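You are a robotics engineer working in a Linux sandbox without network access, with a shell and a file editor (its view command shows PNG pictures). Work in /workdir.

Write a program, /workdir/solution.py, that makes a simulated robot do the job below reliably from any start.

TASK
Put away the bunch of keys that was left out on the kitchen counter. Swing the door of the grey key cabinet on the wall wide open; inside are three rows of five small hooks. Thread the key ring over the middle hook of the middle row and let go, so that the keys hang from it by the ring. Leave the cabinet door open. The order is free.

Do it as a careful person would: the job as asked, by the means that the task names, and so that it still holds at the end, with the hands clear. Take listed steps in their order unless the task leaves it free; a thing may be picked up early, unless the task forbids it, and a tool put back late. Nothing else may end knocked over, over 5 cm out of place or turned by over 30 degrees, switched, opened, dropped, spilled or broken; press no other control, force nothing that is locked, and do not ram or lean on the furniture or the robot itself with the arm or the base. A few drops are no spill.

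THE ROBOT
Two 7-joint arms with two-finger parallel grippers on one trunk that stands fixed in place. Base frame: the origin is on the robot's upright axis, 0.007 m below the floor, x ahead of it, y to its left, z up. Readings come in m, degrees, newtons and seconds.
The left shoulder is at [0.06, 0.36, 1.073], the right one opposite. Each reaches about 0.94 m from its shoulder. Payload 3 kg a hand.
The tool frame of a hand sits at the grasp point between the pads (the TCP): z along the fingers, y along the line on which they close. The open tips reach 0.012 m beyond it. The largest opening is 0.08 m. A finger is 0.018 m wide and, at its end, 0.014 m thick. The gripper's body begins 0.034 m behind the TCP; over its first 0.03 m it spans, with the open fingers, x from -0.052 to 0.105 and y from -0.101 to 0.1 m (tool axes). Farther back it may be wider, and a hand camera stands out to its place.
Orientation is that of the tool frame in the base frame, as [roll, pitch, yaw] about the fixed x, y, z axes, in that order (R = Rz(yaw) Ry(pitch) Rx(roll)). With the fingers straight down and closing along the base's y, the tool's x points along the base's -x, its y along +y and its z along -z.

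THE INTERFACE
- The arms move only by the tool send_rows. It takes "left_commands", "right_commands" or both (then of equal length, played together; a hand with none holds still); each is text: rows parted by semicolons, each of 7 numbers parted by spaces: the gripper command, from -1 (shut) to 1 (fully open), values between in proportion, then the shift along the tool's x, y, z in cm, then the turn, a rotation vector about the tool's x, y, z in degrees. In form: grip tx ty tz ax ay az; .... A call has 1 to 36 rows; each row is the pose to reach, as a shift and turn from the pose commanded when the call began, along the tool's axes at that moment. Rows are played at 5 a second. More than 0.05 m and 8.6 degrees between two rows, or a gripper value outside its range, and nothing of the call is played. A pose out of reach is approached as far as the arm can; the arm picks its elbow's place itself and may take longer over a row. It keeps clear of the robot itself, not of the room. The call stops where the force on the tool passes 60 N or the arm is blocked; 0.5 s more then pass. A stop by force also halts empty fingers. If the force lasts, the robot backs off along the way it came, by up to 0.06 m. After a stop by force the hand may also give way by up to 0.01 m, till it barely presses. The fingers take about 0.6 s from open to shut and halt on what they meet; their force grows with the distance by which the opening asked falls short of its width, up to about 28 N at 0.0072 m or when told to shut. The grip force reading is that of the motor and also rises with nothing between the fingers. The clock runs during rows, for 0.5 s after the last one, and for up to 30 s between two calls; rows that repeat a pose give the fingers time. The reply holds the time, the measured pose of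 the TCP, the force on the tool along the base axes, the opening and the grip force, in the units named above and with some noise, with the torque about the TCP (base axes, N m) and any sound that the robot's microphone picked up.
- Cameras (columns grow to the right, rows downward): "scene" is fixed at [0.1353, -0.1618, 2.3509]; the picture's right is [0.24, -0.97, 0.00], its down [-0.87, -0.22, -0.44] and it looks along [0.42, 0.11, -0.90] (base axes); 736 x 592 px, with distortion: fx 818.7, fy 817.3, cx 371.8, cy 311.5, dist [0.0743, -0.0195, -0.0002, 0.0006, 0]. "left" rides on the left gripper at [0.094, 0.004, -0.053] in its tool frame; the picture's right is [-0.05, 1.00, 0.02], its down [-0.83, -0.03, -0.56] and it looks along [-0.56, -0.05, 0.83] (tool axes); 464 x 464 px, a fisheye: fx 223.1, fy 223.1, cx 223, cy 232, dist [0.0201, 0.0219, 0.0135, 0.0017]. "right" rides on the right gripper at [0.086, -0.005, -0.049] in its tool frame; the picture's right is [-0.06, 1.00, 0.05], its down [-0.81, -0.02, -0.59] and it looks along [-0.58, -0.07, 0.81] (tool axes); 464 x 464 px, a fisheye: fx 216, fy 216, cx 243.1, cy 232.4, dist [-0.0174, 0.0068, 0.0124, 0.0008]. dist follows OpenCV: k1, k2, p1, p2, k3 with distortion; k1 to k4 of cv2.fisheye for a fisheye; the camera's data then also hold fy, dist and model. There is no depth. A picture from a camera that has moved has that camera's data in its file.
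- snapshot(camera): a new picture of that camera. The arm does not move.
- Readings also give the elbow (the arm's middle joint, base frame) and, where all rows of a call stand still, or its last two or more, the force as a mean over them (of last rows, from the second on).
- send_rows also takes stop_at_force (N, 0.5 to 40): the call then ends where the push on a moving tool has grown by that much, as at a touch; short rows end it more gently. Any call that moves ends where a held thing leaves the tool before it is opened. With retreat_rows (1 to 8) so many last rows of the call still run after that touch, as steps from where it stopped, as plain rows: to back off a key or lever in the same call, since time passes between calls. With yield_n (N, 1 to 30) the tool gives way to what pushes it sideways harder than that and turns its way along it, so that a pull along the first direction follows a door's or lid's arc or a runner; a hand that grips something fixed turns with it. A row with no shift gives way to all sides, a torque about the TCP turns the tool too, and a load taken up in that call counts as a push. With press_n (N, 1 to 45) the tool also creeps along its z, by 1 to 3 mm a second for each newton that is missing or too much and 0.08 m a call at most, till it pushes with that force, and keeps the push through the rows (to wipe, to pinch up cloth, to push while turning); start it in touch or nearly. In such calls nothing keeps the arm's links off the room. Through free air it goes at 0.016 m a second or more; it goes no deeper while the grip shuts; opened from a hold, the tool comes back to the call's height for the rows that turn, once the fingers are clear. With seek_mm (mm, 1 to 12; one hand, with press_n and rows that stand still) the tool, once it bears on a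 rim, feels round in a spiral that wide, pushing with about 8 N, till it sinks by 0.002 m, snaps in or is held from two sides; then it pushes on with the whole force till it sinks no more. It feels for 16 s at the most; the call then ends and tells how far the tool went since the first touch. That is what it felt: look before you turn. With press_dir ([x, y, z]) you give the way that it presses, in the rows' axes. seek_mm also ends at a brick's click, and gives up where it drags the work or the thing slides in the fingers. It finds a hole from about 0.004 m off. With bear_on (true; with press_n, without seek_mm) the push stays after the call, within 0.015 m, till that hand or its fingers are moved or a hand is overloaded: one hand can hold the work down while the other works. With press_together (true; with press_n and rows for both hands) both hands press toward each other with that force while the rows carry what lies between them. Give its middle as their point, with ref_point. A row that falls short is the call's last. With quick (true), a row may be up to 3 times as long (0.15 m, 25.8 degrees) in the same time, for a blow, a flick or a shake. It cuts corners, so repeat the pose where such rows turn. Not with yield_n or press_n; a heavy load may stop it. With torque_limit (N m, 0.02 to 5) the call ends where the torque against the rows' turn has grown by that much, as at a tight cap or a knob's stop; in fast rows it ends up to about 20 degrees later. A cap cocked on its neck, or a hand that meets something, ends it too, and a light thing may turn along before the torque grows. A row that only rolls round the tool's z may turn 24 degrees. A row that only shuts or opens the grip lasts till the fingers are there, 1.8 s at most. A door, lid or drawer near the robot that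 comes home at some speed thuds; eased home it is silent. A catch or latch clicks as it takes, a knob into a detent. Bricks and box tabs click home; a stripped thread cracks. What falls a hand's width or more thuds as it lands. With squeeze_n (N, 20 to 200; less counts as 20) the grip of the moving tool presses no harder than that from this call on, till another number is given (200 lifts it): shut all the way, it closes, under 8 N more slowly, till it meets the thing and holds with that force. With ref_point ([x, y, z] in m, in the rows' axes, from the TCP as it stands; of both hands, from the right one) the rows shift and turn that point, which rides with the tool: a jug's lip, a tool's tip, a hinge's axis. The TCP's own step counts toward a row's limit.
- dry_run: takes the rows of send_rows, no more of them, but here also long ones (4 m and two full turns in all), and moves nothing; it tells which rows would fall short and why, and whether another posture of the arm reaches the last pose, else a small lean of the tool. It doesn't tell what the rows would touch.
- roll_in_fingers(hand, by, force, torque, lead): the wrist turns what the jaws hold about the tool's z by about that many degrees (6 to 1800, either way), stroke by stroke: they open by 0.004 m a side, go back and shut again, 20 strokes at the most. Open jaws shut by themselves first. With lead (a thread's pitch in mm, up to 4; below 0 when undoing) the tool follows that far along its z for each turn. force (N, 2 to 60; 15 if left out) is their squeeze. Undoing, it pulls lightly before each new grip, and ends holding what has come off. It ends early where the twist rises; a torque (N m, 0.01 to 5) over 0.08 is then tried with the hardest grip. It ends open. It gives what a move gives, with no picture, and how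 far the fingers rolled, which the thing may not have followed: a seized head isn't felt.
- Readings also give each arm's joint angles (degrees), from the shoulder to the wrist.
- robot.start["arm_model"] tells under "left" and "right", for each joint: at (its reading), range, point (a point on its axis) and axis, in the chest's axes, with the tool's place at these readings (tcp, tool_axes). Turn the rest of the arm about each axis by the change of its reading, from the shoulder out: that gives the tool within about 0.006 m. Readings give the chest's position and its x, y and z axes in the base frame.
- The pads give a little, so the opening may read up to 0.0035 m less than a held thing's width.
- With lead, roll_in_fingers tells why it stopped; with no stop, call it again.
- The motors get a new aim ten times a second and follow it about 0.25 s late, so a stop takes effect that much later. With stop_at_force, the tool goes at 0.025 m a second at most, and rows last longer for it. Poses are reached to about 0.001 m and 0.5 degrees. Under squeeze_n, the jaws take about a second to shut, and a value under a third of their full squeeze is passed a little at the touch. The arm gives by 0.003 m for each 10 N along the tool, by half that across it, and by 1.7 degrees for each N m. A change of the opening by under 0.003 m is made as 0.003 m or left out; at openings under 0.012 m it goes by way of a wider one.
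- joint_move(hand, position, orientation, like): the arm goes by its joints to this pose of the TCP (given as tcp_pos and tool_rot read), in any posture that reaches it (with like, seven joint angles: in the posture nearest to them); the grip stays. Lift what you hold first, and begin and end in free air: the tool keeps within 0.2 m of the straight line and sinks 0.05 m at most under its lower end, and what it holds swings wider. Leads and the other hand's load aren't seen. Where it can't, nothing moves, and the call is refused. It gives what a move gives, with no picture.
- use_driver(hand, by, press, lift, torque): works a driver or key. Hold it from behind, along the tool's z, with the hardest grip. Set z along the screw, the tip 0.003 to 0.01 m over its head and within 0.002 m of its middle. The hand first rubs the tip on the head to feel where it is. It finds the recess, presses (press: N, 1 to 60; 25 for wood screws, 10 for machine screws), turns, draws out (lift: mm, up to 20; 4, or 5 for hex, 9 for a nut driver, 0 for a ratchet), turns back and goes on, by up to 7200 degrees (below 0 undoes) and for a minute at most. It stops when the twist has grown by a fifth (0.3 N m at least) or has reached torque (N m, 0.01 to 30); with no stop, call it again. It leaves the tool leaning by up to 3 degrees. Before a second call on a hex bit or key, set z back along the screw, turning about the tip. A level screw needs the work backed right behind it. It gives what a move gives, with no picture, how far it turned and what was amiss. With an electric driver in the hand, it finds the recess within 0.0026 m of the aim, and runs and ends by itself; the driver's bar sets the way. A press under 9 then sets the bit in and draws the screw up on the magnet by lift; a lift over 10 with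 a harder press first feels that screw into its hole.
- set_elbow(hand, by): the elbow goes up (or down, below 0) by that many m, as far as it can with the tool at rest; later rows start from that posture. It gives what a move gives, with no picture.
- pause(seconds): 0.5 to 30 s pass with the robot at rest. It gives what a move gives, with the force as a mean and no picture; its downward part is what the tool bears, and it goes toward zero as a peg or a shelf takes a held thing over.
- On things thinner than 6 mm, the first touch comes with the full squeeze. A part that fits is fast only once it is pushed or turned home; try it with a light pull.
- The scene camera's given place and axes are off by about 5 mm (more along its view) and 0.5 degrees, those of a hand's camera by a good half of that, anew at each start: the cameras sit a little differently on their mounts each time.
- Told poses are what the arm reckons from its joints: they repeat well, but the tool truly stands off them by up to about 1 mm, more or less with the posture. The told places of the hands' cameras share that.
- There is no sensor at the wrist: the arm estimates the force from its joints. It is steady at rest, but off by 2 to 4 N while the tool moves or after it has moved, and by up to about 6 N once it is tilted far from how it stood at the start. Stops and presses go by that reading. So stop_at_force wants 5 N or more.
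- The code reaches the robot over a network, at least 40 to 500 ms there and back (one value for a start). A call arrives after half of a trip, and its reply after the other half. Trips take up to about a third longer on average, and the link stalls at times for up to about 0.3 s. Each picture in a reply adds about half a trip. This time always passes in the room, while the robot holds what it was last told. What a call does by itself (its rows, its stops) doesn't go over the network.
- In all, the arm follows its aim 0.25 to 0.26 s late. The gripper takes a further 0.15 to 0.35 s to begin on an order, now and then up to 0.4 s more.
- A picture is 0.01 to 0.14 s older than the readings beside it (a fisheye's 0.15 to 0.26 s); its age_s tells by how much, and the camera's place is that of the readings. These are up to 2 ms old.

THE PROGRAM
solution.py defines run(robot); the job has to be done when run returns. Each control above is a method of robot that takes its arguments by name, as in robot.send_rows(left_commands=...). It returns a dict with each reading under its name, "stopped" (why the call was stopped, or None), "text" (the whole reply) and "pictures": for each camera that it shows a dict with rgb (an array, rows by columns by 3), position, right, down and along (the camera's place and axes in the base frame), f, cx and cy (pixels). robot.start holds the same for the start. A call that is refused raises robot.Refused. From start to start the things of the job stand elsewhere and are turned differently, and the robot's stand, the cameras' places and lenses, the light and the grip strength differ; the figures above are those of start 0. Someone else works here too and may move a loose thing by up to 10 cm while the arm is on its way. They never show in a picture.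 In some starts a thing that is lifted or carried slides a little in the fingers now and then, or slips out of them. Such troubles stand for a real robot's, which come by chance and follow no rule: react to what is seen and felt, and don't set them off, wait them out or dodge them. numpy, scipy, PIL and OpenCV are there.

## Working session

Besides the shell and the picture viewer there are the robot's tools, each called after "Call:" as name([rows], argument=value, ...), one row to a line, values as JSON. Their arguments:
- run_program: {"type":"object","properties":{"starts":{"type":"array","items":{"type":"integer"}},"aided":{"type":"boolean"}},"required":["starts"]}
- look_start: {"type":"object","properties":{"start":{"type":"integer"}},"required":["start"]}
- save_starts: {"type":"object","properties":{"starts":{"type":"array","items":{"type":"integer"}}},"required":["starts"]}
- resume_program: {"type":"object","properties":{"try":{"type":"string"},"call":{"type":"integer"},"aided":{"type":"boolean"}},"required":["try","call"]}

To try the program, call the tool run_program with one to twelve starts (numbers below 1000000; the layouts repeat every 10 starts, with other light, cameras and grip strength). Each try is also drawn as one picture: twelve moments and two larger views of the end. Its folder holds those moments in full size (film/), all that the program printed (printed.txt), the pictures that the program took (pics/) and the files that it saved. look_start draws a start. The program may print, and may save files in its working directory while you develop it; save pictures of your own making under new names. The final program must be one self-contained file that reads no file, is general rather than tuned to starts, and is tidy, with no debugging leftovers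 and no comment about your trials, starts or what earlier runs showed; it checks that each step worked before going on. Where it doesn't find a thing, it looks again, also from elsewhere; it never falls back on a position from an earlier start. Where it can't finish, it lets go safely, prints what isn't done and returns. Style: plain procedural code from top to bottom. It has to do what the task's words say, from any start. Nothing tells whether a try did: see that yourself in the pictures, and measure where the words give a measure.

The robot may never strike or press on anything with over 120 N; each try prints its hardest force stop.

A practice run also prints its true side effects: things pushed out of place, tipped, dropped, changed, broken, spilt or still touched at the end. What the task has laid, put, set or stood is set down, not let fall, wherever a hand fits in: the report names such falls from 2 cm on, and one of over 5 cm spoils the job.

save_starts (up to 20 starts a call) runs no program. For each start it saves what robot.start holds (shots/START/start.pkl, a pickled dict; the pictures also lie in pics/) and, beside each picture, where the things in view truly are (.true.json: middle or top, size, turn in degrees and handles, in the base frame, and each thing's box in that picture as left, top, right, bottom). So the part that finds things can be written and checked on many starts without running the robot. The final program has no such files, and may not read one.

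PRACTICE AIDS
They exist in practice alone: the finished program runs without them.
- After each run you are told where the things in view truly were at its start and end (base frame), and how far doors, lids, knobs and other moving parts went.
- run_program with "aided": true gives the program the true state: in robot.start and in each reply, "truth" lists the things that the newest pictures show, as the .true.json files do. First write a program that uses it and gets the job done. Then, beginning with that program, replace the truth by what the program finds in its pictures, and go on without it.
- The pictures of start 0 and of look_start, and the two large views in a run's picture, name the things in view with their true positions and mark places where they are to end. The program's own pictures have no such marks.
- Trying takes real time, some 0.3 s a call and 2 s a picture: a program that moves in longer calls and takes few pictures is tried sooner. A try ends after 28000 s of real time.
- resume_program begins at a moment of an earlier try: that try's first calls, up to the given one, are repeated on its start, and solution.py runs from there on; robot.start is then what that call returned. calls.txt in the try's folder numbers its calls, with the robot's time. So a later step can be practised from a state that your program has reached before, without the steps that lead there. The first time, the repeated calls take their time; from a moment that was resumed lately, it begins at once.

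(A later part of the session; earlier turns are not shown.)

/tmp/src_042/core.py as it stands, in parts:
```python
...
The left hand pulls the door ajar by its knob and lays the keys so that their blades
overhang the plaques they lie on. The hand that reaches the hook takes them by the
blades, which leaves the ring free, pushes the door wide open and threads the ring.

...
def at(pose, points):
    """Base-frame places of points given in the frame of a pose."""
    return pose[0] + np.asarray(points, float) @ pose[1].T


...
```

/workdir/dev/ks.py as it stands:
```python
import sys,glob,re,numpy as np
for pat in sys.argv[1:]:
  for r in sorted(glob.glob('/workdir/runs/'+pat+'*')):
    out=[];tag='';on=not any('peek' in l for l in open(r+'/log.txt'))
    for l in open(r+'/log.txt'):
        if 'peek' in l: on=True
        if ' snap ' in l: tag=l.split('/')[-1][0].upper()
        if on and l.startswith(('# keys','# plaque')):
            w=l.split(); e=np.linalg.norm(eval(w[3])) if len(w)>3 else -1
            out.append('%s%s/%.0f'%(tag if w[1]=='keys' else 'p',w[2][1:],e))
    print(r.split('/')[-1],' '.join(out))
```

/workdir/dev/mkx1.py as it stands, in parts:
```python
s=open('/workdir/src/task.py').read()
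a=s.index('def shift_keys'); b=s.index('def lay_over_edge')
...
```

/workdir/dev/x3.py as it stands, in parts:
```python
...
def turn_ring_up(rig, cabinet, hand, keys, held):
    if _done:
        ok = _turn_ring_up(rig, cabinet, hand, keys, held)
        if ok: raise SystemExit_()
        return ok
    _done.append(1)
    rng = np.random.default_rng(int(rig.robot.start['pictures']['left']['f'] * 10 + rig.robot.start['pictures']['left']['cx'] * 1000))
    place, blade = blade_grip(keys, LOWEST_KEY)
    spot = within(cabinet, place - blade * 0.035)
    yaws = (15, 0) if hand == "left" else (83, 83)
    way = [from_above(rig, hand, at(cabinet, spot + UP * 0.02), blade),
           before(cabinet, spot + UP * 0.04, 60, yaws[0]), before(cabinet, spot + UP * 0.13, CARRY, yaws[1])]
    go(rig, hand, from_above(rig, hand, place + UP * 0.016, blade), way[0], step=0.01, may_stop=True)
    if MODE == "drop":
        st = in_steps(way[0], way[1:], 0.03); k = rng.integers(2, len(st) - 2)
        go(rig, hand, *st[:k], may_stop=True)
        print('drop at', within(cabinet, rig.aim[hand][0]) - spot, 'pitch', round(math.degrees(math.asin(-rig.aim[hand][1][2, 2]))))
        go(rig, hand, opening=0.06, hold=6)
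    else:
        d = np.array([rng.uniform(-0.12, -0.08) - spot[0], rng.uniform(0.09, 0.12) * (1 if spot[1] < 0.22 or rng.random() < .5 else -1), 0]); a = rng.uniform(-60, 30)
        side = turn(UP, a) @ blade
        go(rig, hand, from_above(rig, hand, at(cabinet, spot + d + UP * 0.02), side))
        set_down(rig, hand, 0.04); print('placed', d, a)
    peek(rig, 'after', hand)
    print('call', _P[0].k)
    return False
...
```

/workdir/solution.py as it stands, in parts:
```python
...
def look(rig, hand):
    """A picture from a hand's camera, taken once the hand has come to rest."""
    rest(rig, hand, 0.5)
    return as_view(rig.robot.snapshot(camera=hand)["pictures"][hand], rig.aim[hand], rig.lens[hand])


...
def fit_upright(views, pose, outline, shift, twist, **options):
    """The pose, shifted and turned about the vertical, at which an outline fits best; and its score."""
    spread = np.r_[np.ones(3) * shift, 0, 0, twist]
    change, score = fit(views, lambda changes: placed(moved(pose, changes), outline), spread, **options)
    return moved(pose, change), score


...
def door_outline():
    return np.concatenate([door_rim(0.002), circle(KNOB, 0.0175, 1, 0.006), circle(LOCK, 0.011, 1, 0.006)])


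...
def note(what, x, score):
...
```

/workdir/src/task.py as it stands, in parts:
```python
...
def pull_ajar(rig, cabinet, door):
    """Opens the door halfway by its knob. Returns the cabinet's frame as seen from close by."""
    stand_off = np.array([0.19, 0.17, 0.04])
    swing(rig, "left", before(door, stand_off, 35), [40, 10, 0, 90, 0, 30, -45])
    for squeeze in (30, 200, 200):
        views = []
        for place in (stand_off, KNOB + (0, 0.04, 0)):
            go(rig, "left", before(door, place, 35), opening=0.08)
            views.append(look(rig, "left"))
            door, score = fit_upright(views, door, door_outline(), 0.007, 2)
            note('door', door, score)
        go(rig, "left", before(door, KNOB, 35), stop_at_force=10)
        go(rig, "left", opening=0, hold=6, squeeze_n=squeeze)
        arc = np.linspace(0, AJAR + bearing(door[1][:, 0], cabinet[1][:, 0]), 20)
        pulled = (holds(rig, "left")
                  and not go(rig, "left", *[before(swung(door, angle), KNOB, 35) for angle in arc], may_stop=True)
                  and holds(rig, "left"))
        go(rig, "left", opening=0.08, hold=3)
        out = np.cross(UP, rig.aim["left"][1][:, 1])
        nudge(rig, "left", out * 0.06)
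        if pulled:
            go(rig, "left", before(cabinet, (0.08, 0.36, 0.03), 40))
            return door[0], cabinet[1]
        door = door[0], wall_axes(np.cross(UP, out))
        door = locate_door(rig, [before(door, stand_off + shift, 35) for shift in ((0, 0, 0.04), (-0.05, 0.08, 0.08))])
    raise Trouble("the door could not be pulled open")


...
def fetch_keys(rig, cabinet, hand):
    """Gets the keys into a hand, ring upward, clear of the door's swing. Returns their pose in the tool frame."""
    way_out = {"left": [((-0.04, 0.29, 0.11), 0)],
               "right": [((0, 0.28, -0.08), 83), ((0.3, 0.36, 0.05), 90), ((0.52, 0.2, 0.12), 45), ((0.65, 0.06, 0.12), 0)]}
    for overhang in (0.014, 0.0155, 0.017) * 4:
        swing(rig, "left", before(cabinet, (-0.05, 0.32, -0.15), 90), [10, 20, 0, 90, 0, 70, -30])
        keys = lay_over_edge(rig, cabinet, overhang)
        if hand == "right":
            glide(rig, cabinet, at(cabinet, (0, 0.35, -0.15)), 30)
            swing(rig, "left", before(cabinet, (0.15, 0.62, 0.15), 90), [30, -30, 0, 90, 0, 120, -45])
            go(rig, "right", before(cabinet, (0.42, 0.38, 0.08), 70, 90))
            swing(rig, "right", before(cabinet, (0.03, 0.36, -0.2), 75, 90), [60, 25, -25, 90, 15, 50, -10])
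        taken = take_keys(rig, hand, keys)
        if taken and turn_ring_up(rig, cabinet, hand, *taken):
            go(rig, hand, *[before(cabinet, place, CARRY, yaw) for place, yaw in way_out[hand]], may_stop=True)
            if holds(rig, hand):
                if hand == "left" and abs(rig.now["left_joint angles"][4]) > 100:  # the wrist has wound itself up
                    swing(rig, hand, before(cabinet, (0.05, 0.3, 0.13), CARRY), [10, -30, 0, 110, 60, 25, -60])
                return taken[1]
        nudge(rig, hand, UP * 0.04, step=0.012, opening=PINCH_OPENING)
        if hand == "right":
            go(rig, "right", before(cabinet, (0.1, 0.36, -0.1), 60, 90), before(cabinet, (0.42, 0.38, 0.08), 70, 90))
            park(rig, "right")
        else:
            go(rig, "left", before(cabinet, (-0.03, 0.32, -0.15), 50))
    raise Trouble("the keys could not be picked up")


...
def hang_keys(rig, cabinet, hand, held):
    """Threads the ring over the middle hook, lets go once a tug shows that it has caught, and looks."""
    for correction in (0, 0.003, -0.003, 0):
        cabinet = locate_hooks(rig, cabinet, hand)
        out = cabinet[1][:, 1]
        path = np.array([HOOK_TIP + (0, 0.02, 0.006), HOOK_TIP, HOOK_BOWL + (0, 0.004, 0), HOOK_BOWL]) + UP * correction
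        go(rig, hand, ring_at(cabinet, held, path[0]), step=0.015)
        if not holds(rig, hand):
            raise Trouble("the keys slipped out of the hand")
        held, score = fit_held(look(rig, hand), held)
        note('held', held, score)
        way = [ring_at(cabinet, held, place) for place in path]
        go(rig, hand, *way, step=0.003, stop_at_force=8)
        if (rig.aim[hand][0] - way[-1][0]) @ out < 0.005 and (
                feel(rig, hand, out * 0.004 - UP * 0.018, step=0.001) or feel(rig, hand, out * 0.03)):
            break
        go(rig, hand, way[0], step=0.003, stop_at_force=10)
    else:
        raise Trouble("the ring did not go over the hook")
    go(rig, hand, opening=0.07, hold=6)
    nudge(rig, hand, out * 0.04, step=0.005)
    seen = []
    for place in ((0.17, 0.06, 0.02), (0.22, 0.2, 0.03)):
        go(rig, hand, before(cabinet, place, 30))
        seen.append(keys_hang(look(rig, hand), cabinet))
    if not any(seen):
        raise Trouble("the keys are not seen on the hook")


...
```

Call:
run_program(starts=[71,72,75,77,78], aided=true)

```text
start 71: the program ran to its end; ended at 250 s after 123 calls; force stops 0; side effects: house keys is still touched; picture: runs/055_start71/film.png
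truly, at the start (base frame, m): key cabinet door middle [0.707, -0.155, 1.297], turned to 0.0 degrees (shut 0.0, open 105.0); bunch of keys middle [0.669, 0.251, 0.935], turned 150.0 degrees
truly, at the end (base frame, m): key cabinet door middle [0.659, -0.038, 1.297], turned to 49.8 degrees (shut 0.0, open 105.0); bunch of keys middle [0.655, 0.241, 1.088], turned -159.0 degrees; middle third key hook top [0.742, -0.188, 1.306], turned -136.0 degrees; blank pine plaque middle [0.664, 0.251, 0.927], turned -42.0 degrees; blank pine plaque middle [0.665, 0.253, 0.919], turned -43.0 degrees; blank pine plaque middle [0.665, 0.253, 0.911], turned 137.0 degrees; microwave door middle [0.808, 0.309, 1.058], turned to 0.0 degrees (shut 0.0, open 100.0); microwave time dial middle [0.961, 0.116, 1.064], turned to -0.0 degrees (shut 0.0, open 330.0); microwave stop button middle [0.952, 0.138, 0.957], slid to -0.0 (shut 0.0, open 0.002); microwave turntable middle [0.942, 0.429, 0.956], turned to 0.0 degrees (shut 0.0, open 90.0); microwave start button middle [0.982, 0.107, 0.957], slid to -0.0 (shut 0.0, open 0.002); teaspoon middle [0.424, 0.539, 0.915], turned 76.0 degrees; coffee jug middle [0.683, 0.654, 1.013], turned -135.0 degrees
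truly, parts that move: key cabinet door turns from 0 (shut) to 105 (open) degrees: 0 at the start, 0 to 49.8 on the way, 49.8 at the end; microwave door turns from 0 (shut) to 100 (open) degrees: 0 at the start, 0 to 0 on the way, 0 at the end; microwave time dial turns from 0 (shut) to 330 (open) degrees: -0 at the start, -0 to -0 on the way, -0 at the end; microwave stop button slides from 0 (shut) to 2 (open) mm: -0 at the start, -0 to -0 on the way, -0 at the end; microwave start button slides from 0 (shut) to 2 (open) mm: -0 at the start, -0 to -0 on the way, -0 at the end; microwave turntable turns from 0 (shut) to 90 (open) degrees: 0 at the start, 0 to 0 on the way, 0 at the end; coffee machine switch turns from -7 (shut) to 7 (open) degrees: -7 at the start, -7 to -7 on the way, -7 at the end; right counter cupboard door turns from 0 (shut) to 94 (open) degrees: 0 at the start, 0 to 0 on the way, 0 at the end
drop at [0.   0.   0.04] pitch 60
call 78
RECOVERED
cpu 29

start 72: the program ran to its end; ended at 199 s after 105 calls; force stops 0; side effects: house keys is still touched; picture: runs/055_start72/film.png
truly, at the start (base frame, m): key cabinet door middle [0.714, -0.059, 1.301], turned to 14.3 degrees (shut 0.0, open 105.0); bunch of keys middle [0.738, 0.274, 0.938], turned -38.0 degrees; middle third key hook top [0.775, -0.119, 1.31], turned -133.0 degrees
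truly, at the end (base frame, m): key cabinet door middle [0.687, 0.029, 1.301], turned to 50.1 degrees (shut 0.0, open 105.0); bunch of keys middle [0.721, 0.263, 1.091], turned -158.0 degrees; middle third key hook top [0.775, -0.119, 1.31], turned -133.0 degrees; blank pine plaque middle [0.732, 0.271, 0.931], turned -54.0 degrees; blank pine plaque middle [0.733, 0.272, 0.923], turned -54.0 degrees; blank pine plaque middle [0.732, 0.272, 0.915], turned 126.0 degrees; microwave door middle [0.822, 0.38, 1.062], turned to 0.0 degrees (shut 0.0, open 100.0); microwave time dial middle [0.982, 0.194, 1.068], turned to -0.0 degrees (shut 0.0, open 330.0); microwave stop button middle [0.972, 0.215, 0.96], slid to -0.0 (shut 0.0, open 0.002); microwave start button middle [1.004, 0.185, 0.96], slid to -0.0 (shut 0.0, open 0.002); microwave turntable middle [0.952, 0.505, 0.959], turned to 0.0 degrees (shut 0.0, open 90.0); teaspoon middle [0.521, 0.555, 0.918], turned 80.0 degrees; coffee machine switch middle [0.688, 0.64, 0.929], turned to -7.0 degrees (shut -7.0, open 7.0)
truly, parts that move: key cabinet door turns from 0 (shut) to 105 (open) degrees: 14.3 at the start, 14.3 to 50.1 on the way, 50.1 at the end; microwave door turns from 0 (shut) to 100 (open) degrees: 0 at the start, 0 to 0 on the way, 0 at the end; microwave time dial turns from 0 (shut) to 330 (open) degrees: -0 at the start, -0 to -0 on the way, -0 at the end; microwave stop button slides from 0 (shut) to 2 (open) mm: -0 at the start, -0 to -0 on the way, -0 at the end; microwave start button slides from 0 (shut) to 2 (open) mm: -0 at the start, -0 to -0 on the way, -0 at the end; coffee machine switch turns from -7 (shut) to 7 (open) degrees: -7 at the start, -7 to -7 on the way, -7 at the end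; microwave turntable turns from 0 (shut) to 90 (open) degrees: 0 at the start, 0 to 0 on the way, 0 at the end; right counter cupboard door turns from 0 (shut) to 94 (open) degrees: 0 at the start, 0 to 0 on the way, 0 at the end
drop at [0.   0.   0.04] pitch 60
call 60
RECOVERED
cpu 26

start 75: the program ran to its end; ended at 190 s after 105 calls; force stops 0; side effects: house keys is still touched; picture: runs/055_start75/film.png
truly, at the start (base frame, m): key cabinet door middle [0.683, -0.109, 1.306], turned to 15.3 degrees (shut 0.0, open 105.0); bunch of keys middle [0.724, 0.248, 0.944], turned -34.0 degrees
truly, at the end (base frame, m): key cabinet door middle [0.665, -0.022, 1.306], turned to 49.5 degrees (shut 0.0, open 105.0); bunch of keys middle [0.714, 0.235, 1.095], turned -162.0 degrees; middle third key hook top [0.739, -0.177, 1.315], turned -139.0 degrees; blank pine plaque middle [0.728, 0.248, 0.936], turned -48.0 degrees; blank pine plaque middle [0.725, 0.244, 0.928], turned -49.0 degrees; microwave door middle [0.833, 0.316, 1.068], turned to 0.0 degrees (shut 0.0, open 100.0); blank pine plaque middle [0.725, 0.244, 0.92], turned 131.0 degrees; microwave time dial middle [0.975, 0.116, 1.073], turned to -0.0 degrees (shut 0.0, open 330.0); microwave stop button middle [0.967, 0.138, 0.966], slid to -0.0 (shut 0.0, open 0.002); microwave start button middle [0.996, 0.105, 0.966], slid to -0.0 (shut 0.0, open 0.002); microwave turntable middle [0.974, 0.429, 0.965], turned to 0.0 degrees (shut 0.0, open 90.0); teaspoon middle [0.555, 0.521, 0.924], turned 149.0 degrees; coffee machine switch middle [0.724, 0.588, 0.935], turned to -7.0 degrees (shut -7.0, open 7.0)
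truly, parts that move: key cabinet door turns from 0 (shut) to 105 (open) degrees: 15.3 at the start, 15.3 to 49.5 on the way, 49.5 at the end; microwave door turns from 0 (shut) to 100 (open) degrees: 0 at the start, 0 to 0 on the way, 0 at the end; microwave time dial turns from 0 (shut) to 330 (open) degrees: -0 at the start, -0 to -0 on the way, -0 at the end; microwave stop button slides from 0 (shut) to 2 (open) mm: -0 at the start, -0 to -0 on the way, -0 at the end; microwave start button slides from 0 (shut) to 2 (open) mm: -0 at the start, -0 to -0 on the way, -0 at the end; coffee machine switch turns from -7 (shut) to 7 (open) degrees: -7 at the start, -7 to -7 on the way, -7 at the end; microwave turntable turns from 0 (shut) to 90 (open) degrees: 0 at the start, 0 to 0 on the way, 0 at the end; right counter cupboard door turns from 0 (shut) to 94 (open) degrees: 0 at the start, 0 to 0 on the way, 0 at the end
drop at [0.    0.    0.035] pitch 67
call 60
RECOVERED
cpu 25

start 77: the program ran to its end; ended at 238 s after 123 calls; force stops 0; side effects: house keys is still touched; picture: runs/055_start77/film.png
truly, at the start (base frame, m): key cabinet door middle [0.695, -0.189, 1.305], turned to 0.0 degrees (shut 0.0, open 105.0); bunch of keys middle [0.767, 0.076, 0.943], turned 134.0 degrees; middle third key hook top [0.73, -0.222, 1.314], turned -134.0 degrees
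truly, at the end (base frame, m): key cabinet door middle [0.644, -0.073, 1.305], turned to 50.1 degrees (shut 0.0, open 105.0); bunch of keys middle [0.754, 0.064, 1.094], turned -157.0 degrees; middle third key hook top [0.73, -0.222, 1.314], turned -134.0 degrees; blank pine plaque middle [0.766, 0.075, 0.935], turned -35.0 degrees; blank pine plaque middle [0.765, 0.078, 0.919], turned 143.0 degrees; microwave time dial middle [0.943, 0.087, 1.072], turned to -0.0 degrees (shut 0.0, open 330.0); microwave door middle [0.785, 0.277, 1.066], turned to 0.0 degrees (shut 0.0, open 100.0); microwave stop button middle [0.933, 0.109, 0.965], slid to -0.0 (shut 0.0, open 0.002); microwave start button middle [0.965, 0.078, 0.965], slid to -0.0 (shut 0.0, open 0.002); microwave turntable middle [0.918, 0.4, 0.964], turned to 0.0 degrees (shut 0.0, open 90.0)
truly, parts that move: key cabinet door turns from 0 (shut) to 105 (open) degrees: 0 at the start, 0 to 50.1 on the way, 50.1 at the end; microwave door turns from 0 (shut) to 100 (open) degrees: 0 at the start, 0 to 0 on the way, 0 at the end; microwave time dial turns from 0 (shut) to 330 (open) degrees: -0 at the start, -0 to -0 on the way, -0 at the end; microwave stop button slides from 0 (shut) to 2 (open) mm: -0 at the start, -0 to -0 on the way, -0 at the end; microwave start button slides from 0 (shut) to 2 (open) mm: -0 at the start, -0 to -0 on the way, -0 at the end; coffee machine switch turns from -7 (shut) to 7 (open) degrees: -7 at the start, -7 to -7 on the way, -7 at the end; microwave turntable turns from 0 (shut) to 90 (open) degrees: 0 at the start, 0 to 0 on the way, 0 at the end; right counter cupboard door turns from 0 (shut) to 94 (open) degrees: 0 at the start, 0 to 0 on the way, 0 at the end
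drop at [-0.      0.      0.0323] pitch 71
call 78
RECOVERED
cpu 29

start 78: the program ran to its end; ended at 204 s after 123 calls; force stops 0; side effects: house keys is still touched; picture: runs/055_start78/film.png
truly, at the start (base frame, m): key cabinet door middle [0.627, 0.384, 1.307], turned to 18.4 degrees (shut 0.0, open 105.0); bunch of keys middle [0.534, 0.64, 0.945], turned -174.0 degrees
truly, at the end (base frame, m): key cabinet door middle [0.559, 0.43, 1.307], turned to 49.9 degrees (shut 0.0, open 105.0); bunch of keys middle [0.538, 0.623, 1.098], turned -115.0 degrees; middle third key hook top [0.722, 0.376, 1.316], turned -92.0 degrees; blank pine plaque middle [0.532, 0.641, 0.937], turned 7.0 degrees; blank pine plaque middle [0.534, 0.638, 0.929], turned 8.0 degrees; blank pine plaque middle [0.534, 0.637, 0.921], turned -172.0 degrees; microwave door middle [0.431, 0.784, 1.068], turned to 0.0 degrees (shut 0.0, open 100.0); microwave time dial middle [0.674, 0.748, 1.074], turned to -0.0 degrees (shut 0.0, open 330.0); microwave stop button middle [0.652, 0.758, 0.967], slid to -0.0 (shut 0.0, open 0.002); microwave start button middle [0.696, 0.756, 0.967], slid to -0.0 (shut 0.0, open 0.002)
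truly, parts that move: key cabinet door turns from 0 (shut) to 105 (open) degrees: 18.4 at the start, 18.4 to 49.9 on the way, 49.9 at the end; microwave door turns from 0 (shut) to 100 (open) degrees: 0 at the start, 0 to 0 on the way, 0 at the end; microwave time dial turns from 0 (shut) to 330 (open) degrees: -0 at the start, -0 to -0 on the way, -0 at the end; microwave stop button slides from 0 (shut) to 2 (open) mm: -0 at the start, -0 to -0 on the way, -0 at the end; microwave start button slides from 0 (shut) to 2 (open) mm: -0 at the start, -0 to -0 on the way, -0 at the end; microwave turntable turns from 0 (shut) to 90 (open) degrees: 0 at the start, 0 to 0 on the way, 0 at the end; coffee machine switch turns from -7 (shut) to 7 (open) degrees: -7 at the start, -7 to -7 on the way, -7 at the end; right counter cupboard door turns from 0 (shut) to 94 (open) degrees: 0 at the start, 0 to 0 on the way, 0 at the end
drop at [0.     0.     0.0314] pitch 72
call 78
RECOVERED
cpu 29
```

```bash
cd /workdir && python dev/sm.py 055; python dev/ks.py 055; grep -h peek runs/055*/log.txt | cut -c1-150
```

```text
71 ov-44/-106 P34.9/9.0 ov-16/-64 P35.5/9.5 ov14/1 G35.4/1.9 ov-23/-81 P35.6/9.4 ov12/-1 G35.4/3.0 held0.68[1.0,-0.1,-0.7] | l1.04 d0.76 k0.45 p0.71 
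72 ov-40/76 P35.6/9.7 ov12/2 G35.4/2.8 ov-27/-71 P35.6/9.4 ov15/-0 G35.6/3.0 held0.58[-0.7,0.3,0.2] | l0.99 d0.66 k0.42 p0.82 
75 ov-36/75 P35.5/10.1 ov14/-1 G35.2/2.7 ov-22/-56 P35.8/9.5 ov18/3 G35.2/2.7 held0.59[-0.0,-0.1,0.4] | l0.93 d0.58 k0.42 p0.64 
77 ov-50/-128 P34.9/9.6 ov-18/-70 P35.5/9.5 ov13/-1 G35.5/2.7 ov-30/-47 P35.5/9.4 ov14/-0 G35.4/2.6 held0.64[-0.7,-0.2,0.0] | l1.09 d0.69 k0.41 p0.67 
78 ov-52/-122 P35.2/9.7 ov-19/-73 P35.8/9.7 ov16/3 G35.8/2.5 ov-18/-42 P35.8/9.8 ov17/4 G35.8/2.2 held0.64[-0.7,0.7,0.2] | l1.05 d0.55 k0.42 p0.66 
055_start71 F.47/8 M.66/1 p.85/1 L.45/1 M.65/1 p.71/1 L.63/2 L.54/2
055_start72 F.45/9 M.60/2 p.87/1 L.43/1 M.60/1 p.85/1 L.62/1 L.52/0
055_start75 F.48/9 M.62/1 p.76/1 L.44/0 M.62/1 p.68/2 L.57/1 L.42/1
055_start77 F.44/10 M.70/1 p.67/2 L.55/1 M.72/1 p.70/1 L.72/1 L.52/1
055_start78 F.42/12 M.64/1 p.76/3 L.46/1 M.63/1 p.66/0 L.68/1 L.49/1
78 snap 15 fetch_keys/turn_ring_up/peek
# peek after o 0.0604 z 0.9742 Fz -0.7 keys [-11.    2.   51.6] 25 0 plaque [0.665, 0.253] -43.0 roll -0.35
60 snap 12 fetch_keys/turn_ring_up/peek
# peek after o 0.0603 z 0.979 Fz -1.9 keys [-7.   0.9 51.5] 24 0 plaque [0.731, 0.271] -54.0 roll -0.09
60 snap 12 fetch_keys/turn_ring_up/peek
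# peek after o 0.0602 z 0.9794 Fz -0.6 keys [-13.9   6.1  43.9] 28 0 plaque [0.727, 0.246] -48.0 roll -3.41
78 snap 15 fetch_keys/turn_ring_up/peek
# peek after o 0.0605 z 0.9753 Fz -1.1 keys [-15.5  16.2  38. ] 32 0 plaque [0.766, 0.077] -36.0 roll -4.92
78 snap 15 fetch_keys/turn_ring_up/peek
# peek after o 0.0598 z 0.9762 Fz -1.3 keys [-15.6   4.8  37.3] 32 0 plaque [0.534, 0.639] 7.0 roll -5.62
```

```bash
cd /workdir && sed -i 's/k = rng.integers(2, len(st) - 2)/k = rng.integers(len(st) - 5, len(st) - 1)/; s/go(rig, hand, opening=0.06, hold=6)/go(rig, hand, opening=0.075, hold=10)/' dev/x3.py && dev/mk dev/x3.py
```

```text
1025 solution.py
```

Call:
run_program(starts=[70,73,74,76], aided=true)

```text
start 70: the program ran to its end; ended at 246 s after 130 calls; force stops 0; side effects: none; picture: runs/056_start70/film.png
truly, at the start (base frame, m): key cabinet door middle [0.709, -0.146, 1.307], turned to 18.2 degrees (shut 0.0, open 105.0); bunch of keys middle [0.748, 0.167, 0.945], turned 134.0 degrees; middle third key hook top [0.772, -0.218, 1.316], turned -136.0 degrees
truly, at the end (base frame, m): key cabinet door middle [0.709, -0.146, 1.307], turned to 18.2 degrees (shut 0.0, open 105.0); bunch of keys middle [0.877, 0.155, 0.921], turned -101.0 degrees; middle third key hook top [0.772, -0.218, 1.316], turned -136.0 degrees; blank pine plaque middle [0.744, 0.169, 0.937], turned -56.0 degrees; blank pine plaque middle [0.75, 0.173, 0.929], turned -53.0 degrees; blank pine plaque middle [0.75, 0.172, 0.921], turned 127.0 degrees; microwave door middle [0.845, 0.278, 1.068], turned to 0.0 degrees (shut 0.0, open 100.0); teaspoon middle [0.518, 0.403, 0.924], turned 178.0 degrees; coffee machine switch middle [0.725, 0.545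, 0.935], turned to -7.0 degrees (shut -7.0, open 7.0); microwave time dial middle [0.995, 0.083, 1.074], turned to -0.0 degrees (shut 0.0, open 330.0); microwave stop button middle [0.987, 0.106, 0.966], slid to -0.0 (shut 0.0, open 0.002); coffee jug middle [0.725, 0.625, 1.023], turned -136.0 degrees; microwave turntable middle [0.981, 0.396, 0.966], turned to 0.0 degrees (shut 0.0, open 90.0)
truly, parts that move: key cabinet door turns from 0 (shut) to 105 (open) degrees: 18.2 at the start, 18.2 to 18.2 on the way, 18.2 at the end; microwave door turns from 0 (shut) to 100 (open) degrees: 0 at the start, 0 to 0 on the way, 0 at the end; microwave time dial turns from 0 (shut) to 330 (open) degrees: -0 at the start, -0 to -0 on the way, -0 at the end; microwave stop button slides from 0 (shut) to 2 (open) mm: -0 at the start, -0 to -0 on the way, -0 at the end; coffee machine switch turns from -7 (shut) to 7 (open) degrees: -7 at the start, -7 to -7 on the way, -7 at the end; microwave start button slides from 0 (shut) to 2 (open) mm: -0 at the start, -0 to -0 on the way, -0 at the end; microwave turntable turns from 0 (shut) to 90 (open) degrees: 0 at the start, 0 to 0 on the way, 0 at the end; right counter cupboard door turns from 0 (shut) to 94 (open) degrees: 0 at the start, 0 to 0 on the way, 0 at the end
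drop at [-0.      0.      0.1043] pitch 28
call 89
Stopping: the keys were not found on the counter.
Not done: the cabinet door is not seen wide open.
Not done: the keys do not hang on the middle hook.
cpu 34

start 73: the program ran to its end; ended at 183 s after 105 calls; force stops 0; side effects: house keys is still touched; picture: runs/056_start73/film.png
truly, at the start (base frame, m): key cabinet door middle [0.699, -0.066, 1.294], turned to 19.4 degrees (shut 0.0, open 105.0); bunch of keys middle [0.659, 0.288, 0.931], turned -64.0 degrees
truly, at the end (base frame, m): key cabinet door middle [0.672, 0.01, 1.294], turned to 50.4 degrees (shut 0.0, open 105.0); bunch of keys middle [0.646, 0.285, 1.084], turned -153.0 degrees; middle third key hook top [0.772, -0.132, 1.303], turned -129.0 degrees; blank pine plaque middle [0.657, 0.289, 0.924], turned -58.0 degrees; blank pine plaque middle [0.66, 0.29, 0.916], turned -58.0 degrees; blank pine plaque middle [0.66, 0.29, 0.908], turned 122.0 degrees; microwave door middle [0.78, 0.37, 1.055], turned to 0.0 degrees (shut 0.0, open 100.0); microwave time dial middle [0.954, 0.197, 1.061], turned to -0.0 degrees (shut 0.0, open 330.0); microwave stop button middle [0.943, 0.217, 0.953], slid to -0.0 (shut 0.0, open 0.002); microwave turntable middle [0.9, 0.505, 0.953], turned to 0.0 degrees (shut 0.0, open 90.0); teaspoon middle [0.412, 0.513, 0.911], turned 180.0 degrees; microwave start button middle [0.977, 0.19, 0.953], slid to -0.0 (shut 0.0, open 0.002); coffee jug middle [0.616, 0.698, 1.01], turned -128.0 degrees
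truly, parts that move: key cabinet door turns from 0 (shut) to 105 (open) degrees: 19.4 at the start, 19.4 to 50.4 on the way, 50.4 at the end; microwave door turns from 0 (shut) to 100 (open) degrees: 0 at the start, 0 to 0 on the way, 0 at the end; microwave time dial turns from 0 (shut) to 330 (open) degrees: -0 at the start, -0 to -0 on the way, -0 at the end; microwave stop button slides from 0 (shut) to 2 (open) mm: -0 at the start, -0 to -0 on the way, -0 at the end; coffee machine switch turns from -7 (shut) to 7 (open) degrees: -7 at the start, -7 to -7 on the way, -7 at the end; microwave start button slides from 0 (shut) to 2 (open) mm: -0 at the start, -0 to -0 on the way, -0 at the end; microwave turntable turns from 0 (shut) to 90 (open) degrees: 0 at the start, 0 to 0 on the way, 0 at the end; right counter cupboard door turns from 0 (shut) to 94 (open) degrees: 0 at the start, 0 to 0 on the way, 0 at the end
drop at [0.     0.     0.0786] pitch 41
call 60
RECOVERED
cpu 22

start 74: the program ran to its end; ended at 200 s after 119 calls; force stops 0; side effects: house keys is still touched; picture: runs/056_start74/film.png
truly, at the start (base frame, m): key cabinet door middle [0.696, -0.281, 1.306], turned to 0.0 degrees (shut 0.0, open 105.0); bunch of keys middle [0.724, 0.113, 0.944], turned 124.0 degrees; middle third key hook top [0.726, -0.318, 1.315], turned -141.0 degrees
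truly, at the end (base frame, m): key cabinet door middle [0.696, -0.281, 1.306], turned to 0.0 degrees (shut 0.0, open 105.0); bunch of keys middle [0.709, 0.11, 1.095], turned -80.0 degrees; blank pine plaque middle [0.72, 0.111, 0.936], turned -37.0 degrees; blank pine plaque middle [0.72, 0.114, 0.928], turned -38.0 degrees; blank pine plaque middle [0.72, 0.114, 0.92], turned 141.0 degrees; microwave door middle [0.843, 0.17, 1.067], turned to 0.0 degrees (shut 0.0, open 100.0); microwave time dial middle [0.975, -0.038, 1.073], turned to -0.0 degrees (shut 0.0, open 330.0); microwave stop button middle [0.969, -0.015, 0.966], slid to -0.0 (shut 0.0, open 0.002); microwave start button middle [0.996, -0.049, 0.966], slid to -0.0 (shut 0.0, open 0.002); microwave turntable middle [0.99, 0.275, 0.965], turned to 0.0 degrees (shut 0.0, open 90.0); coffee machine switch middle [0.747, 0.446, 0.934], turned to -7.0 degrees (shut -7.0, open 7.0); coffee jug middle [0.754, 0.526, 1.022], turned -141.0 degrees
truly, parts that move: key cabinet door turns from 0 (shut) to 105 (open) degrees: 0 at the start, 0 to 0 on the way, 0 at the end; microwave door turns from 0 (shut) to 100 (open) degrees: 0 at the start, 0 to 0 on the way, 0 at the end; microwave time dial turns from 0 (shut) to 330 (open) degrees: -0 at the start, -0 to -0 on the way, -0 at the end; microwave stop button slides from 0 (shut) to 2 (open) mm: -0 at the start, -0 to -0 on the way, -0 at the end; coffee machine switch turns from -7 (shut) to 7 (open) degrees: -7 at the start, -7 to -7 on the way, -7 at the end; microwave turntable turns from 0 (shut) to 90 (open) degrees: 0 at the start, 0 to 0 on the way, 0 at the end; microwave start button slides from 0 (shut) to 2 (open) mm: -0 at the start, -0 to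 -0 on the way, -0 at the end; right counter cupboard door turns from 0 (shut) to 94 (open) degrees: 0 at the start, 0 to 0 on the way, 0 at the end
drop at [ 0.     -0.      0.1043] pitch 28
call 69
RECOVERED
cpu 25

start 76: the program ran to its end; ended at 240 s after 141 calls; force stops 0; side effects: house keys is still touched; picture: runs/056_start76/film.png
truly, at the start (base frame, m): key cabinet door middle [0.662, -0.119, 1.291], turned to 16.6 degrees (shut 0.0, open 105.0); bunch of keys middle [0.696, 0.243, 0.928], turned 130.0 degrees; middle third key hook top [0.72, -0.19, 1.299], turned -138.0 degrees
truly, at the end (base frame, m): key cabinet door middle [0.645, -0.035, 1.291], turned to 49.9 degrees (shut 0.0, open 105.0); bunch of keys middle [0.693, 0.232, 1.081], turned -161.0 degrees; middle third key hook top [0.72, -0.19, 1.299], turned -138.0 degrees; blank pine plaque middle [0.707, 0.242, 0.921], turned -45.0 degrees; microwave door middle [0.809, 0.304, 1.052], turned to 0.0 degrees (shut 0.0, open 100.0); blank pine plaque middle [0.702, 0.242, 0.913], turned -46.0 degrees; blank pine plaque middle [0.7, 0.242, 0.905], turned 135.0 degrees; microwave time dial middle [0.953, 0.104, 1.057], turned to -0.0 degrees (shut 0.0, open 330.0); microwave stop button middle [0.945, 0.127, 0.95], slid to -0.0 (shut 0.0, open 0.002); microwave turntable middle [0.95, 0.418, 0.949], turned to 0.0 degrees (shut 0.0, open 90.0); microwave start button middle [0.975, 0.094, 0.95], slid to -0.0 (shut 0.0, open 0.002); teaspoon middle [0.52, 0.481, 0.908], turned 121.0 degrees; coffee machine switch middle [0.698, 0.574, 0.919], turned to -7.0 degrees (shut -7.0, open 7.0); coffee jug middle [0.701, 0.654, 1.006], turned -138.0 degrees
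truly, parts that move: key cabinet door turns from 0 (shut) to 105 (open) degrees: 16.6 at the start, 16.4 to 49.9 on the way, 49.9 at the end; microwave door turns from 0 (shut) to 100 (open) degrees: 0 at the start, 0 to 0 on the way, 0 at the end; microwave time dial turns from 0 (shut) to 330 (open) degrees: -0 at the start, -0 to -0 on the way, -0 at the end; microwave stop button slides from 0 (shut) to 2 (open) mm: -0 at the start, -0 to -0 on the way, -0 at the end; coffee machine switch turns from -7 (shut) to 7 (open) degrees: -7 at the start, -7 to -7 on the way, -7 at the end; microwave start button slides from 0 (shut) to 2 (open) mm: -0 at the start, -0 to -0 on the way, -0 at the end; microwave turntable turns from 0 (shut) to 90 (open) degrees: 0 at the start, 0 to 0 on the way, 0 at the end; right counter cupboard door turns from 0 (shut) to 94 (open) degrees: 0 at the start, 0 to 0 on the way, 0 at the end
drop at [ 0.     -0.      0.0914] pitch 34
call 78
RECOVERED
cpu 29
```

```bash
cd /workdir && python dev/sm.py 056; python dev/ks.py 056; grep -h "# peek" runs/056*/log.txt | cut -c1-150
```

```text
70 ov-40/-112 P35.0/9.5 ov-11/-56 P35.6/9.3 ov11/-2 P35.5/1.5 ov13/1 G35.4/2.3 TILT 180 TILT 180 TILT 180 TILT 180 TILT 180 TILT 180 TILT 180 TILT 180 TILT 180 | l0.94 d0.87 k0.20 p0.77 
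73 ov-24/54 P35.6/9.9 ov13/2 G35.2/2.3 ov-26/-56 P35.6/10.4 ov15/-0 G35.2/3.2 held0.62[1.3,-0.1,-0.2] | l1.04 d0.61 k0.44 p0.77 
74 ov-55/-136 P35.2/9.4 ov-21/-76 P35.5/9.6 ov12/1 G35.2/2.3 TILT 180 TILT 180 ov5/-12 TILT 180 P34.8/9.4 TILT 180 ov14/-0 TILT 180 TILT 180 G34.4/2.2 held0.63[0.0,-2.1,0.9] | l0.91 d0.84 k0.42 p0.70 
76 ov-48/-124 P35.0/9.2 ov-14/-64 P35.7/9.3 ov14/1 G35.7/2.4 ov-19/-86 P35.0/9.3 ov-20/-66 P35.7/9.6 ov16/2 G35.3/1.6 held0.65[-2.3,-0.4,0.9] | l0.96 d0.73 k0.35 p0.69 
056_start70 F.28/13 M.22/4 F.26/19 F.20/213 F.27/13 M.24/4 F.27/20 M.33/2 F.20/213
056_start73 F.44/9 M.61/1 p.77/1 L.49/1 M.60/1 p.82/2 L.66/0 L.51/1
056_start74 F.53/6 M.67/2 p.70/2 L.43/1 M.73/2 p.72/2 L.73/3 L.45/3
056_start76 F.35/9 M.59/1 p.77/1 L.37/0 M.64/1 p.75/2 L.44/1 M.60/1 p.69/2 L.58/1 L.48/1
# peek after o 0.0753 z 1.048 Fz -1.1 keys [ 60.8 -95.6 156.8] 43 180 plaque [0.744, 0.169] -56.0 roll -0.38
# peek after o 0.0752 z 1.0102 Fz -2.0 keys [33.4 -0.6 82.9] 33 0 plaque [0.657, 0.291] -58.0 roll -1.69
# peek after o 0.0751 z 1.0474 Fz -0.4 keys [ 89.4 -16.2  52.1] 42 180 plaque [0.719, 0.112] -38.0 roll -0.09
# peek after o 0.0745 z 1.0189 Fz 0.5 keys [ 39.2   6.2 103.7] 28 0 plaque [0.707, 0.242] -46.0 roll -1.69
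```

```bash
cd /workdir && cat > dev/x5.py <<'EOF'

_once = set()
def first(tag):
    if tag in _once: return False
    _once.add(tag); return True
_fit_held = fit_held
def fit_held(view, held):
    pose, score = _fit_held(view, held)
    return pose, 0 if first('held') else score
_go = go
def go(rig, hand, *way, **kw):
    if len(way) == 20 and first('pull'):
        _go(rig, hand, *way[:10], **kw); return True
    return _go(rig, hand, *way, **kw)
_locate_hooks = locate_hooks
_true = []
def locate_hooks(rig, cabinet, hand):
    c = _locate_hooks(rig, _true[0] if _true else cabinet, hand)
    if first('hook'):
        _true.append(c); return at(c, (0.02, 0, 0)), c[1]
    return c
EOF
dev/mk dev/x5.py
```

```text
1010 solution.py
```

Call:
run_program(starts=[81,84], aided=true)

```text
start 81: the program ran to its end; ended at 362 s after 186 calls; force stops 0; side effects: none; picture: runs/057_start81/film.png
truly, at the start (base frame, m): key cabinet door middle [0.707, -0.155, 1.297], turned to 0.0 degrees (shut 0.0, open 105.0); bunch of keys middle [0.669, 0.251, 0.935], turned 150.0 degrees
truly, at the end (base frame, m): key cabinet door middle [0.722, 0.078, 1.297], turned to 101.9 degrees (shut 0.0, open 105.0); bunch of keys middle [0.743, -0.19, 1.275], turned 101.0 degrees; middle third key hook top [0.742, -0.188, 1.306], turned -136.0 degrees
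truly, parts that move: key cabinet door turns from 0 (shut) to 105 (open) degrees: 0 at the start, 0 to 101.9 on the way, 101.9 at the end; microwave door turns from 0 (shut) to 100 (open) degrees: 0 at the start, 0 to 0 on the way, 0 at the end; microwave time dial turns from 0 (shut) to 330 (open) degrees: -0 at the start, -0 to -0 on the way, -0 at the end; microwave stop button slides from 0 (shut) to 2 (open) mm: -0 at the start, -0 to -0 on the way, -0 at the end; coffee machine switch turns from -7 (shut) to 7 (open) degrees: -7 at the start, -7 to -7 on the way, -7 at the end; microwave start button slides from 0 (shut) to 2 (open) mm: -0 at the start, -0 to -0 on the way, -0 at the end; microwave turntable turns from 0 (shut) to 90 (open) degrees: 0 at the start, 0 to 0 on the way, 0 at the end; right counter cupboard door turns from 0 (shut) to 94 (open) degrees: 0 at the start, 0 to 0 on the way, 0 at the end
cpu 38

start 84: the program ran to its end; ended at 394 s after 199 calls; force stops 0; side effects: none; picture: runs/057_start84/film.png
truly, at the start (base frame, m): key cabinet door middle [0.696, -0.281, 1.306], turned to 0.0 degrees (shut 0.0, open 105.0); bunch of keys middle [0.724, 0.113, 0.944], turned 124.0 degrees; middle third key hook top [0.726, -0.318, 1.315], turned -141.0 degrees
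truly, at the end (base frame, m): key cabinet door middle [0.733, -0.052, 1.306], turned to 101.6 degrees (shut 0.0, open 105.0); bunch of keys middle [0.727, -0.32, 1.283], turned 107.0 degrees; middle third key hook top [0.726, -0.318, 1.315], turned -141.0 degrees
truly, parts that move: key cabinet door turns from 0 (shut) to 105 (open) degrees: 0 at the start, 0 to 101.6 on the way, 101.6 at the end; microwave door turns from 0 (shut) to 100 (open) degrees: 0 at the start, 0 to 0 on the way, 0 at the end; microwave time dial turns from 0 (shut) to 330 (open) degrees: -0 at the start, -0 to -0 on the way, -0 at the end; microwave stop button slides from 0 (shut) to 2 (open) mm: -0 at the start, -0 to -0 on the way, -0 at the end; coffee machine switch turns from -7 (shut) to 7 (open) degrees: -7 at the start, -7 to -7 on the way, -7 at the end; microwave start button slides from 0 (shut) to 2 (open) mm: -0 at the start, -0 to -0 on the way, -0 at the end; microwave turntable turns from 0 (shut) to 90 (open) degrees: 0 at the start, 0 to 0 on the way, 0 at the end; right counter cupboard door turns from 0 (shut) to 94 (open) degrees: 0 at the start, 0 to 0 on the way, 0 at the end
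cpu 39
```

```bash
cd /workdir && python dev/sm.py 057; grep -h "# door" runs/057*/log.txt
```

```text
81 ov-44/-106 P34.8/10.0 ov-19/-66 P35.7/9.9 ov12/1 G35.4/2.5 held0.00[-0.1,-0.6,0.7] STOP@94:feel STOP@95:feel ov-23/0 P35.4/9.7 ov16/1 G35.4/2.8 held0.58[0.2,-1.3,1.2] A102(0.51) held0.56[-1.0,-1.3,0.4] held0.58[-0.4,-1.2,0.4] tug7.6 tug0.3 | l0.92 d0.53 k0.39 p0.69 c0.60 h0.51 [-96,-55,104,70,102,35,-54]
84 ov-55/-136 P35.0/9.7 ov-25/-79 P35.7/9.5 ov15/3 G35.3/2.1 held0.00[-0.3,0.5,0.8] STOP@71:feel STOP@72:feel SHORT@75:fetch_keys SHORT@76:fetch_keys ov-20/5 P35.3/9.0 ov15/2 G35.3/2.8 held0.46[3.7,0.6,-1.2] A101(0.46) held0.53[1.7,0.1,-0.3] held0.56[1.5,0.4,-0.6] tug8.0 tug0.1 | l1.01 d0.46 k0.40 p0.69 c0.63 h0.57 [-93,-72,73,110,30,38,40]
# door 0.64 [-2.5,-3.4,-0.2][-5.1,0.2,-0.2]
# door 0.79 [0.2,-2.2,-0.9][-0.5,-0.9,-0.9]
# door 0.53 [-0.3,-2.5,-1.2][-0.7,-1.5,-1.2]
# door 0.84 [-0.7,-2.4,0.0][-1.5,0.6,0.0]
# door 0.86 [-1.2,-2.1,-0.5][-2.0,0.6,-0.5]
# door 0.60 [-0.9,-2.6,-0.5][-1.7,0.3,-0.5]
# door 0.81 [-4.9,-0.8,-1.5][-6.3,1.3,-1.5]
# door 1.04 [-0.6,-1.3,-0.0][-1.3,-0.3,-0.0]
# door 0.46 [0.6,-1.8,-0.1][-0.7,0.4,-0.1]
# door 0.85 [-0.8,-1.6,-0.0][-1.1,0.2,-0.0]
# door 0.90 [-1.1,-2.3,0.1][-1.5,-0.2,0.1]
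# door 0.51 [-0.3,-2.7,-0.2][-0.7,-0.4,-0.2]
```

```bash
cd /workdir && python - <<'EOF'
s=open('src/core.py').read()
s=s.replace('''overhang the plaques they lie on. The hand that reaches the hook takes them by the
blades, which leaves the ring free, pushes the door wide open and threads the ring.''','''overhang an edge. The hand that reaches the hook takes them by the blades, which leaves
the ring free. The left hand pushes the door wide open, and the ring is threaded.''')
open('src/core.py','w').write(s)
s=open('src/task.py').read()
s=s.replace('''            door, score = fit_upright(views, door, door_outline(), 0.007, 2)
            note('door', door, score)''','''            door, _ = fit_upright(views, door, door_outline(), 0.007, 2)
            note('door', door, _)''')
s=s.replace('''        held, score = fit_held(look(rig, hand), held)
        note('held', held, score)''','''        held, _ = fit_held(look(rig, hand), held)
        note('held', held, _)''')
s=s.replace('''               "right": [((0, 0.28, -0.08), 83), ((0.3, 0.36, 0.05), 90), ((0.52, 0.2, 0.12), 45), ((0.65, 0.06, 0.12), 0)]}''','''               "right": [((0, 0.28, -0.08), 83), ((0.3, 0.36, 0.05), 90),
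                         ((0.52, 0.2, 0.12), 45), ((0.65, 0.06, 0.12), 0)]}''')
open('src/task.py','w').write(s)
EOF
dev/mk final; awk 'length>120{print FILENAME": "FNR": "length}' solution.py; python -m pyflakes solution.py 2>&1 | head; sed -n '/^# -* fetching the keys/,/^def take_keys/p' solution.py
```

```text
909 solution.py
python3.13: No module named pyflakes
# ---------------------------------------------------------------- fetching the keys

LOWEST_KEY, TOP_KEY = FAN[0][0], FAN[-1][0]
GRIP_REACH = 0.0242
PINCH_OPENING = 0.047
FREE_AIR = (-0.09, 0.13, -0.3), (-0.06, 0.55, -0.28)  # over the counter, clear of the microwave and the wall


def blade_grip(keys, key):
    """Where the jaws take an outer key's blade together with the middle one's tip; and that blade's direction."""
    place = heading(key) * GRIP_REACH - heading(key + 90) * math.copysign(0.003, key)
    return at(keys, place), keys[1] @ heading(key)


def glide(rig, cabinet, position, yaw, **options):
    """Moves the left hand over the counter, fingers down, turning its camera to a yaw from the wall's normal."""
    out = cabinet[1][:, 1]
    start, axes = rig.aim["left"]
    way = zip(np.linspace(start, position, 3), np.linspace(bearing(axes[:, 0], out), yaw, 3))
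    return go(rig, "left", *[from_above(rig, "left", p, turn(UP, a) @ out) for p, a in way][1:], **options)


def measure_keys(rig, cabinet, guess):
    """The keys, a ledge of what they lie on and two close views; None if they are not near the guessed place."""
    lookout = at(cabinet, np.clip(within(cabinet, guess) + (0.02, 0, 0.07), *FREE_AIR))
    views = []
    for yaw in sorted((-10, 50), key=lambda yaw: abs(yaw - bearing(rig.aim["left"][1][:, 0], cabinet[1][:, 1]))):
        glide(rig, cabinet, lookout, yaw, opening=PINCH_OPENING)
        views.append(look(rig, "left"))
    keys, _ = spot_flat(views, keys_outline(), (guess, np.eye(3)), (0.05, 0.05), np.linspace(-0.025, 0.025, 11))
    keys, score = fit_upright(views, keys, keys_outline(), 0.005, 3)
    ledge, ledge_score = (plaque_ledge if on_plaques(cabinet, keys) else counter_ledge)(views, cabinet, keys)
    return (keys, ledge, views) if score > 0.4 and ledge_score > 0.3 else None


def find_keys(rig, cabinet):
    """Looks for the keys on the counter, from one place after another, and measures them."""
    counter = at(cabinet, (-0.13, 0.25, -0.375)), cabinet[1][:, [1, 0, 2]]
    for place, yaw in (((-0.05, 0.32, -0.15), 0), ((-0.06, 0.22, -0.23), 30), ((-0.04, 0.38, -0.2), 60)) * 2:
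        glide(rig, cabinet, at(cabinet, place), yaw)
        guess, score = spot_flat([look(rig, "left")], keys_outline(), counter, (0.25, 0.11), (-0.02, 0, 0.02))
        found = score > 0.26 and measure_keys(rig, cabinet, guess[0])
        if found:
            return found
    raise Trouble("the keys were not found on the counter")


def look_again(rig, hand, keys, views):
    """The keys' pose refined by one more picture; None if they no longer lie there."""
    views.append(look(rig, hand))
    keys, score = fit_upright(views, keys, keys_outline(), 0.002, 1.5)
    return keys if score > 0.25 else None


def drag_keys(rig, cabinet, keys, goal):
    """Slides the keys along the counter and then across it to a place, with the shut left hand bearing on them."""
    start = np.maximum(within(cabinet, keys[0]), (-0.17, 0.04, -1))
    if not glide(rig, cabinet, at(cabinet, start + UP * 0.06), 90, opening=0, stop_at_force=10):
        feel(rig, "left", -UP * 0.055, step=0.004)
        end = within(cabinet, goal)
        height = within(cabinet, rig.aim["left"][0])[2]
        way = [from_above(rig, "left", at(cabinet, (x, end[1], height)), cabinet[1][:, 0]) for x in (start[0], end[0])]
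        go(rig, "left", *way, step=0.006, press_n=7, press_dir=(-rig.aim["left"][1][2]).tolist(), may_stop=True)
    nudge(rig, "left", UP * 0.04)


def shift_keys(rig, cabinet, keys, views, key, goal):
    """Pinches the keys with the left fingertips and lays them down at a pose close by."""
    front = cabinet[1][:, 0]
    place, blade = blade_grip(keys, key)
    yaw = bearing(blade, front) + (90 if bearing(blade, front) < 45 else -90)
    glide(rig, cabinet, place + UP * 0.05 + front * 0.015, yaw)
    blocked = glide(rig, cabinet, place + UP * 0.022, yaw, stop_at_force=10)
    lift = UP * (0.0025 if on_plaques(cabinet, keys) else 0)  # tips that rest on a plaque would drag it along
    keys = None if blocked else look_again(rig, "left", keys, views)
    if keys is not None:
        place, _ = blade_grip(keys, key)
        go(rig, "left", (place + UP * 0.02, rig.aim["left"][1]), step=0.004)
        feel(rig, "left", -UP * 0.019)
        nudge(rig, "left", 0.28 * lift)
        go(rig, "left", opening=0, hold=5, squeeze_n=20)
    if holds(rig, "left"):
        grasp = within(keys, rig.aim["left"][0])
        shift, twist = goal[0] - keys[0], bearing(goal[1][:, 0], keys[1][:, 0])
        way = []
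        for part in np.linspace(0, 1, 7):
            carried = keys[0] + shift * (part, part, 0) + lift, turn(UP, twist * part) @ keys[1]
            way.append(from_above(rig, "left", at(carried, grasp), turn(UP, yaw + twist * part) @ cabinet[1][:, 1]))
        go(rig, "left", *way, (way[-1][0] - 0.6 * lift, way[-1][1]), step=0.006, hold=1, stop_at_force=15)
    go(rig, "left", opening=PINCH_OPENING, hold=3)
    nudge(rig, "left", UP * 0.03, step=0.02)


def lay_over_edge(rig, cabinet, overhang):
    """Lays the keys so that the lowest one's blade juts out over a ledge. Returns their pose."""
    found = None
    for _ in range(10):
        keys, ledge, views = found or find_keys(rig, cabinet)
        out = ledge[1][:, 0]
        place, blade = blade_grip(keys, LOWEST_KEY)
        depth, aside, _ = within(ledge, keys[0])
        if not on_plaques(cabinet, keys) and (depth < -0.08 or abs(aside) > 0.025):
            goal = at(ledge, (-0.05, 0, 0))
            drag_keys(rig, cabinet, keys, goal)
        elif within(ledge, place)[0] > overhang - 0.004 + 0.037 * abs(np.cross(blade, out)[2]):
            return keys
        elif -120 < bearing(blade_grip(keys, TOP_KEY)[1], cabinet[1][:, 0]) < -20:
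            goal = at(ledge, (-0.03, -0.008, 0))
            shift_keys(rig, cabinet, keys, views, TOP_KEY, (goal, flat_axes(cabinet[1][:, 0], -TOP_KEY)))
        else:
            goal = at(ledge, (overhang - GRIP_REACH, -0.012, 0))
            shift_keys(rig, cabinet, keys, views, LOWEST_KEY, (goal, flat_axes(out, -LOWEST_KEY)))
        found = measure_keys(rig, cabinet, goal)
    raise Trouble("the keys could not be laid ready for a firm grip")


def take_keys(rig, hand, keys):
```

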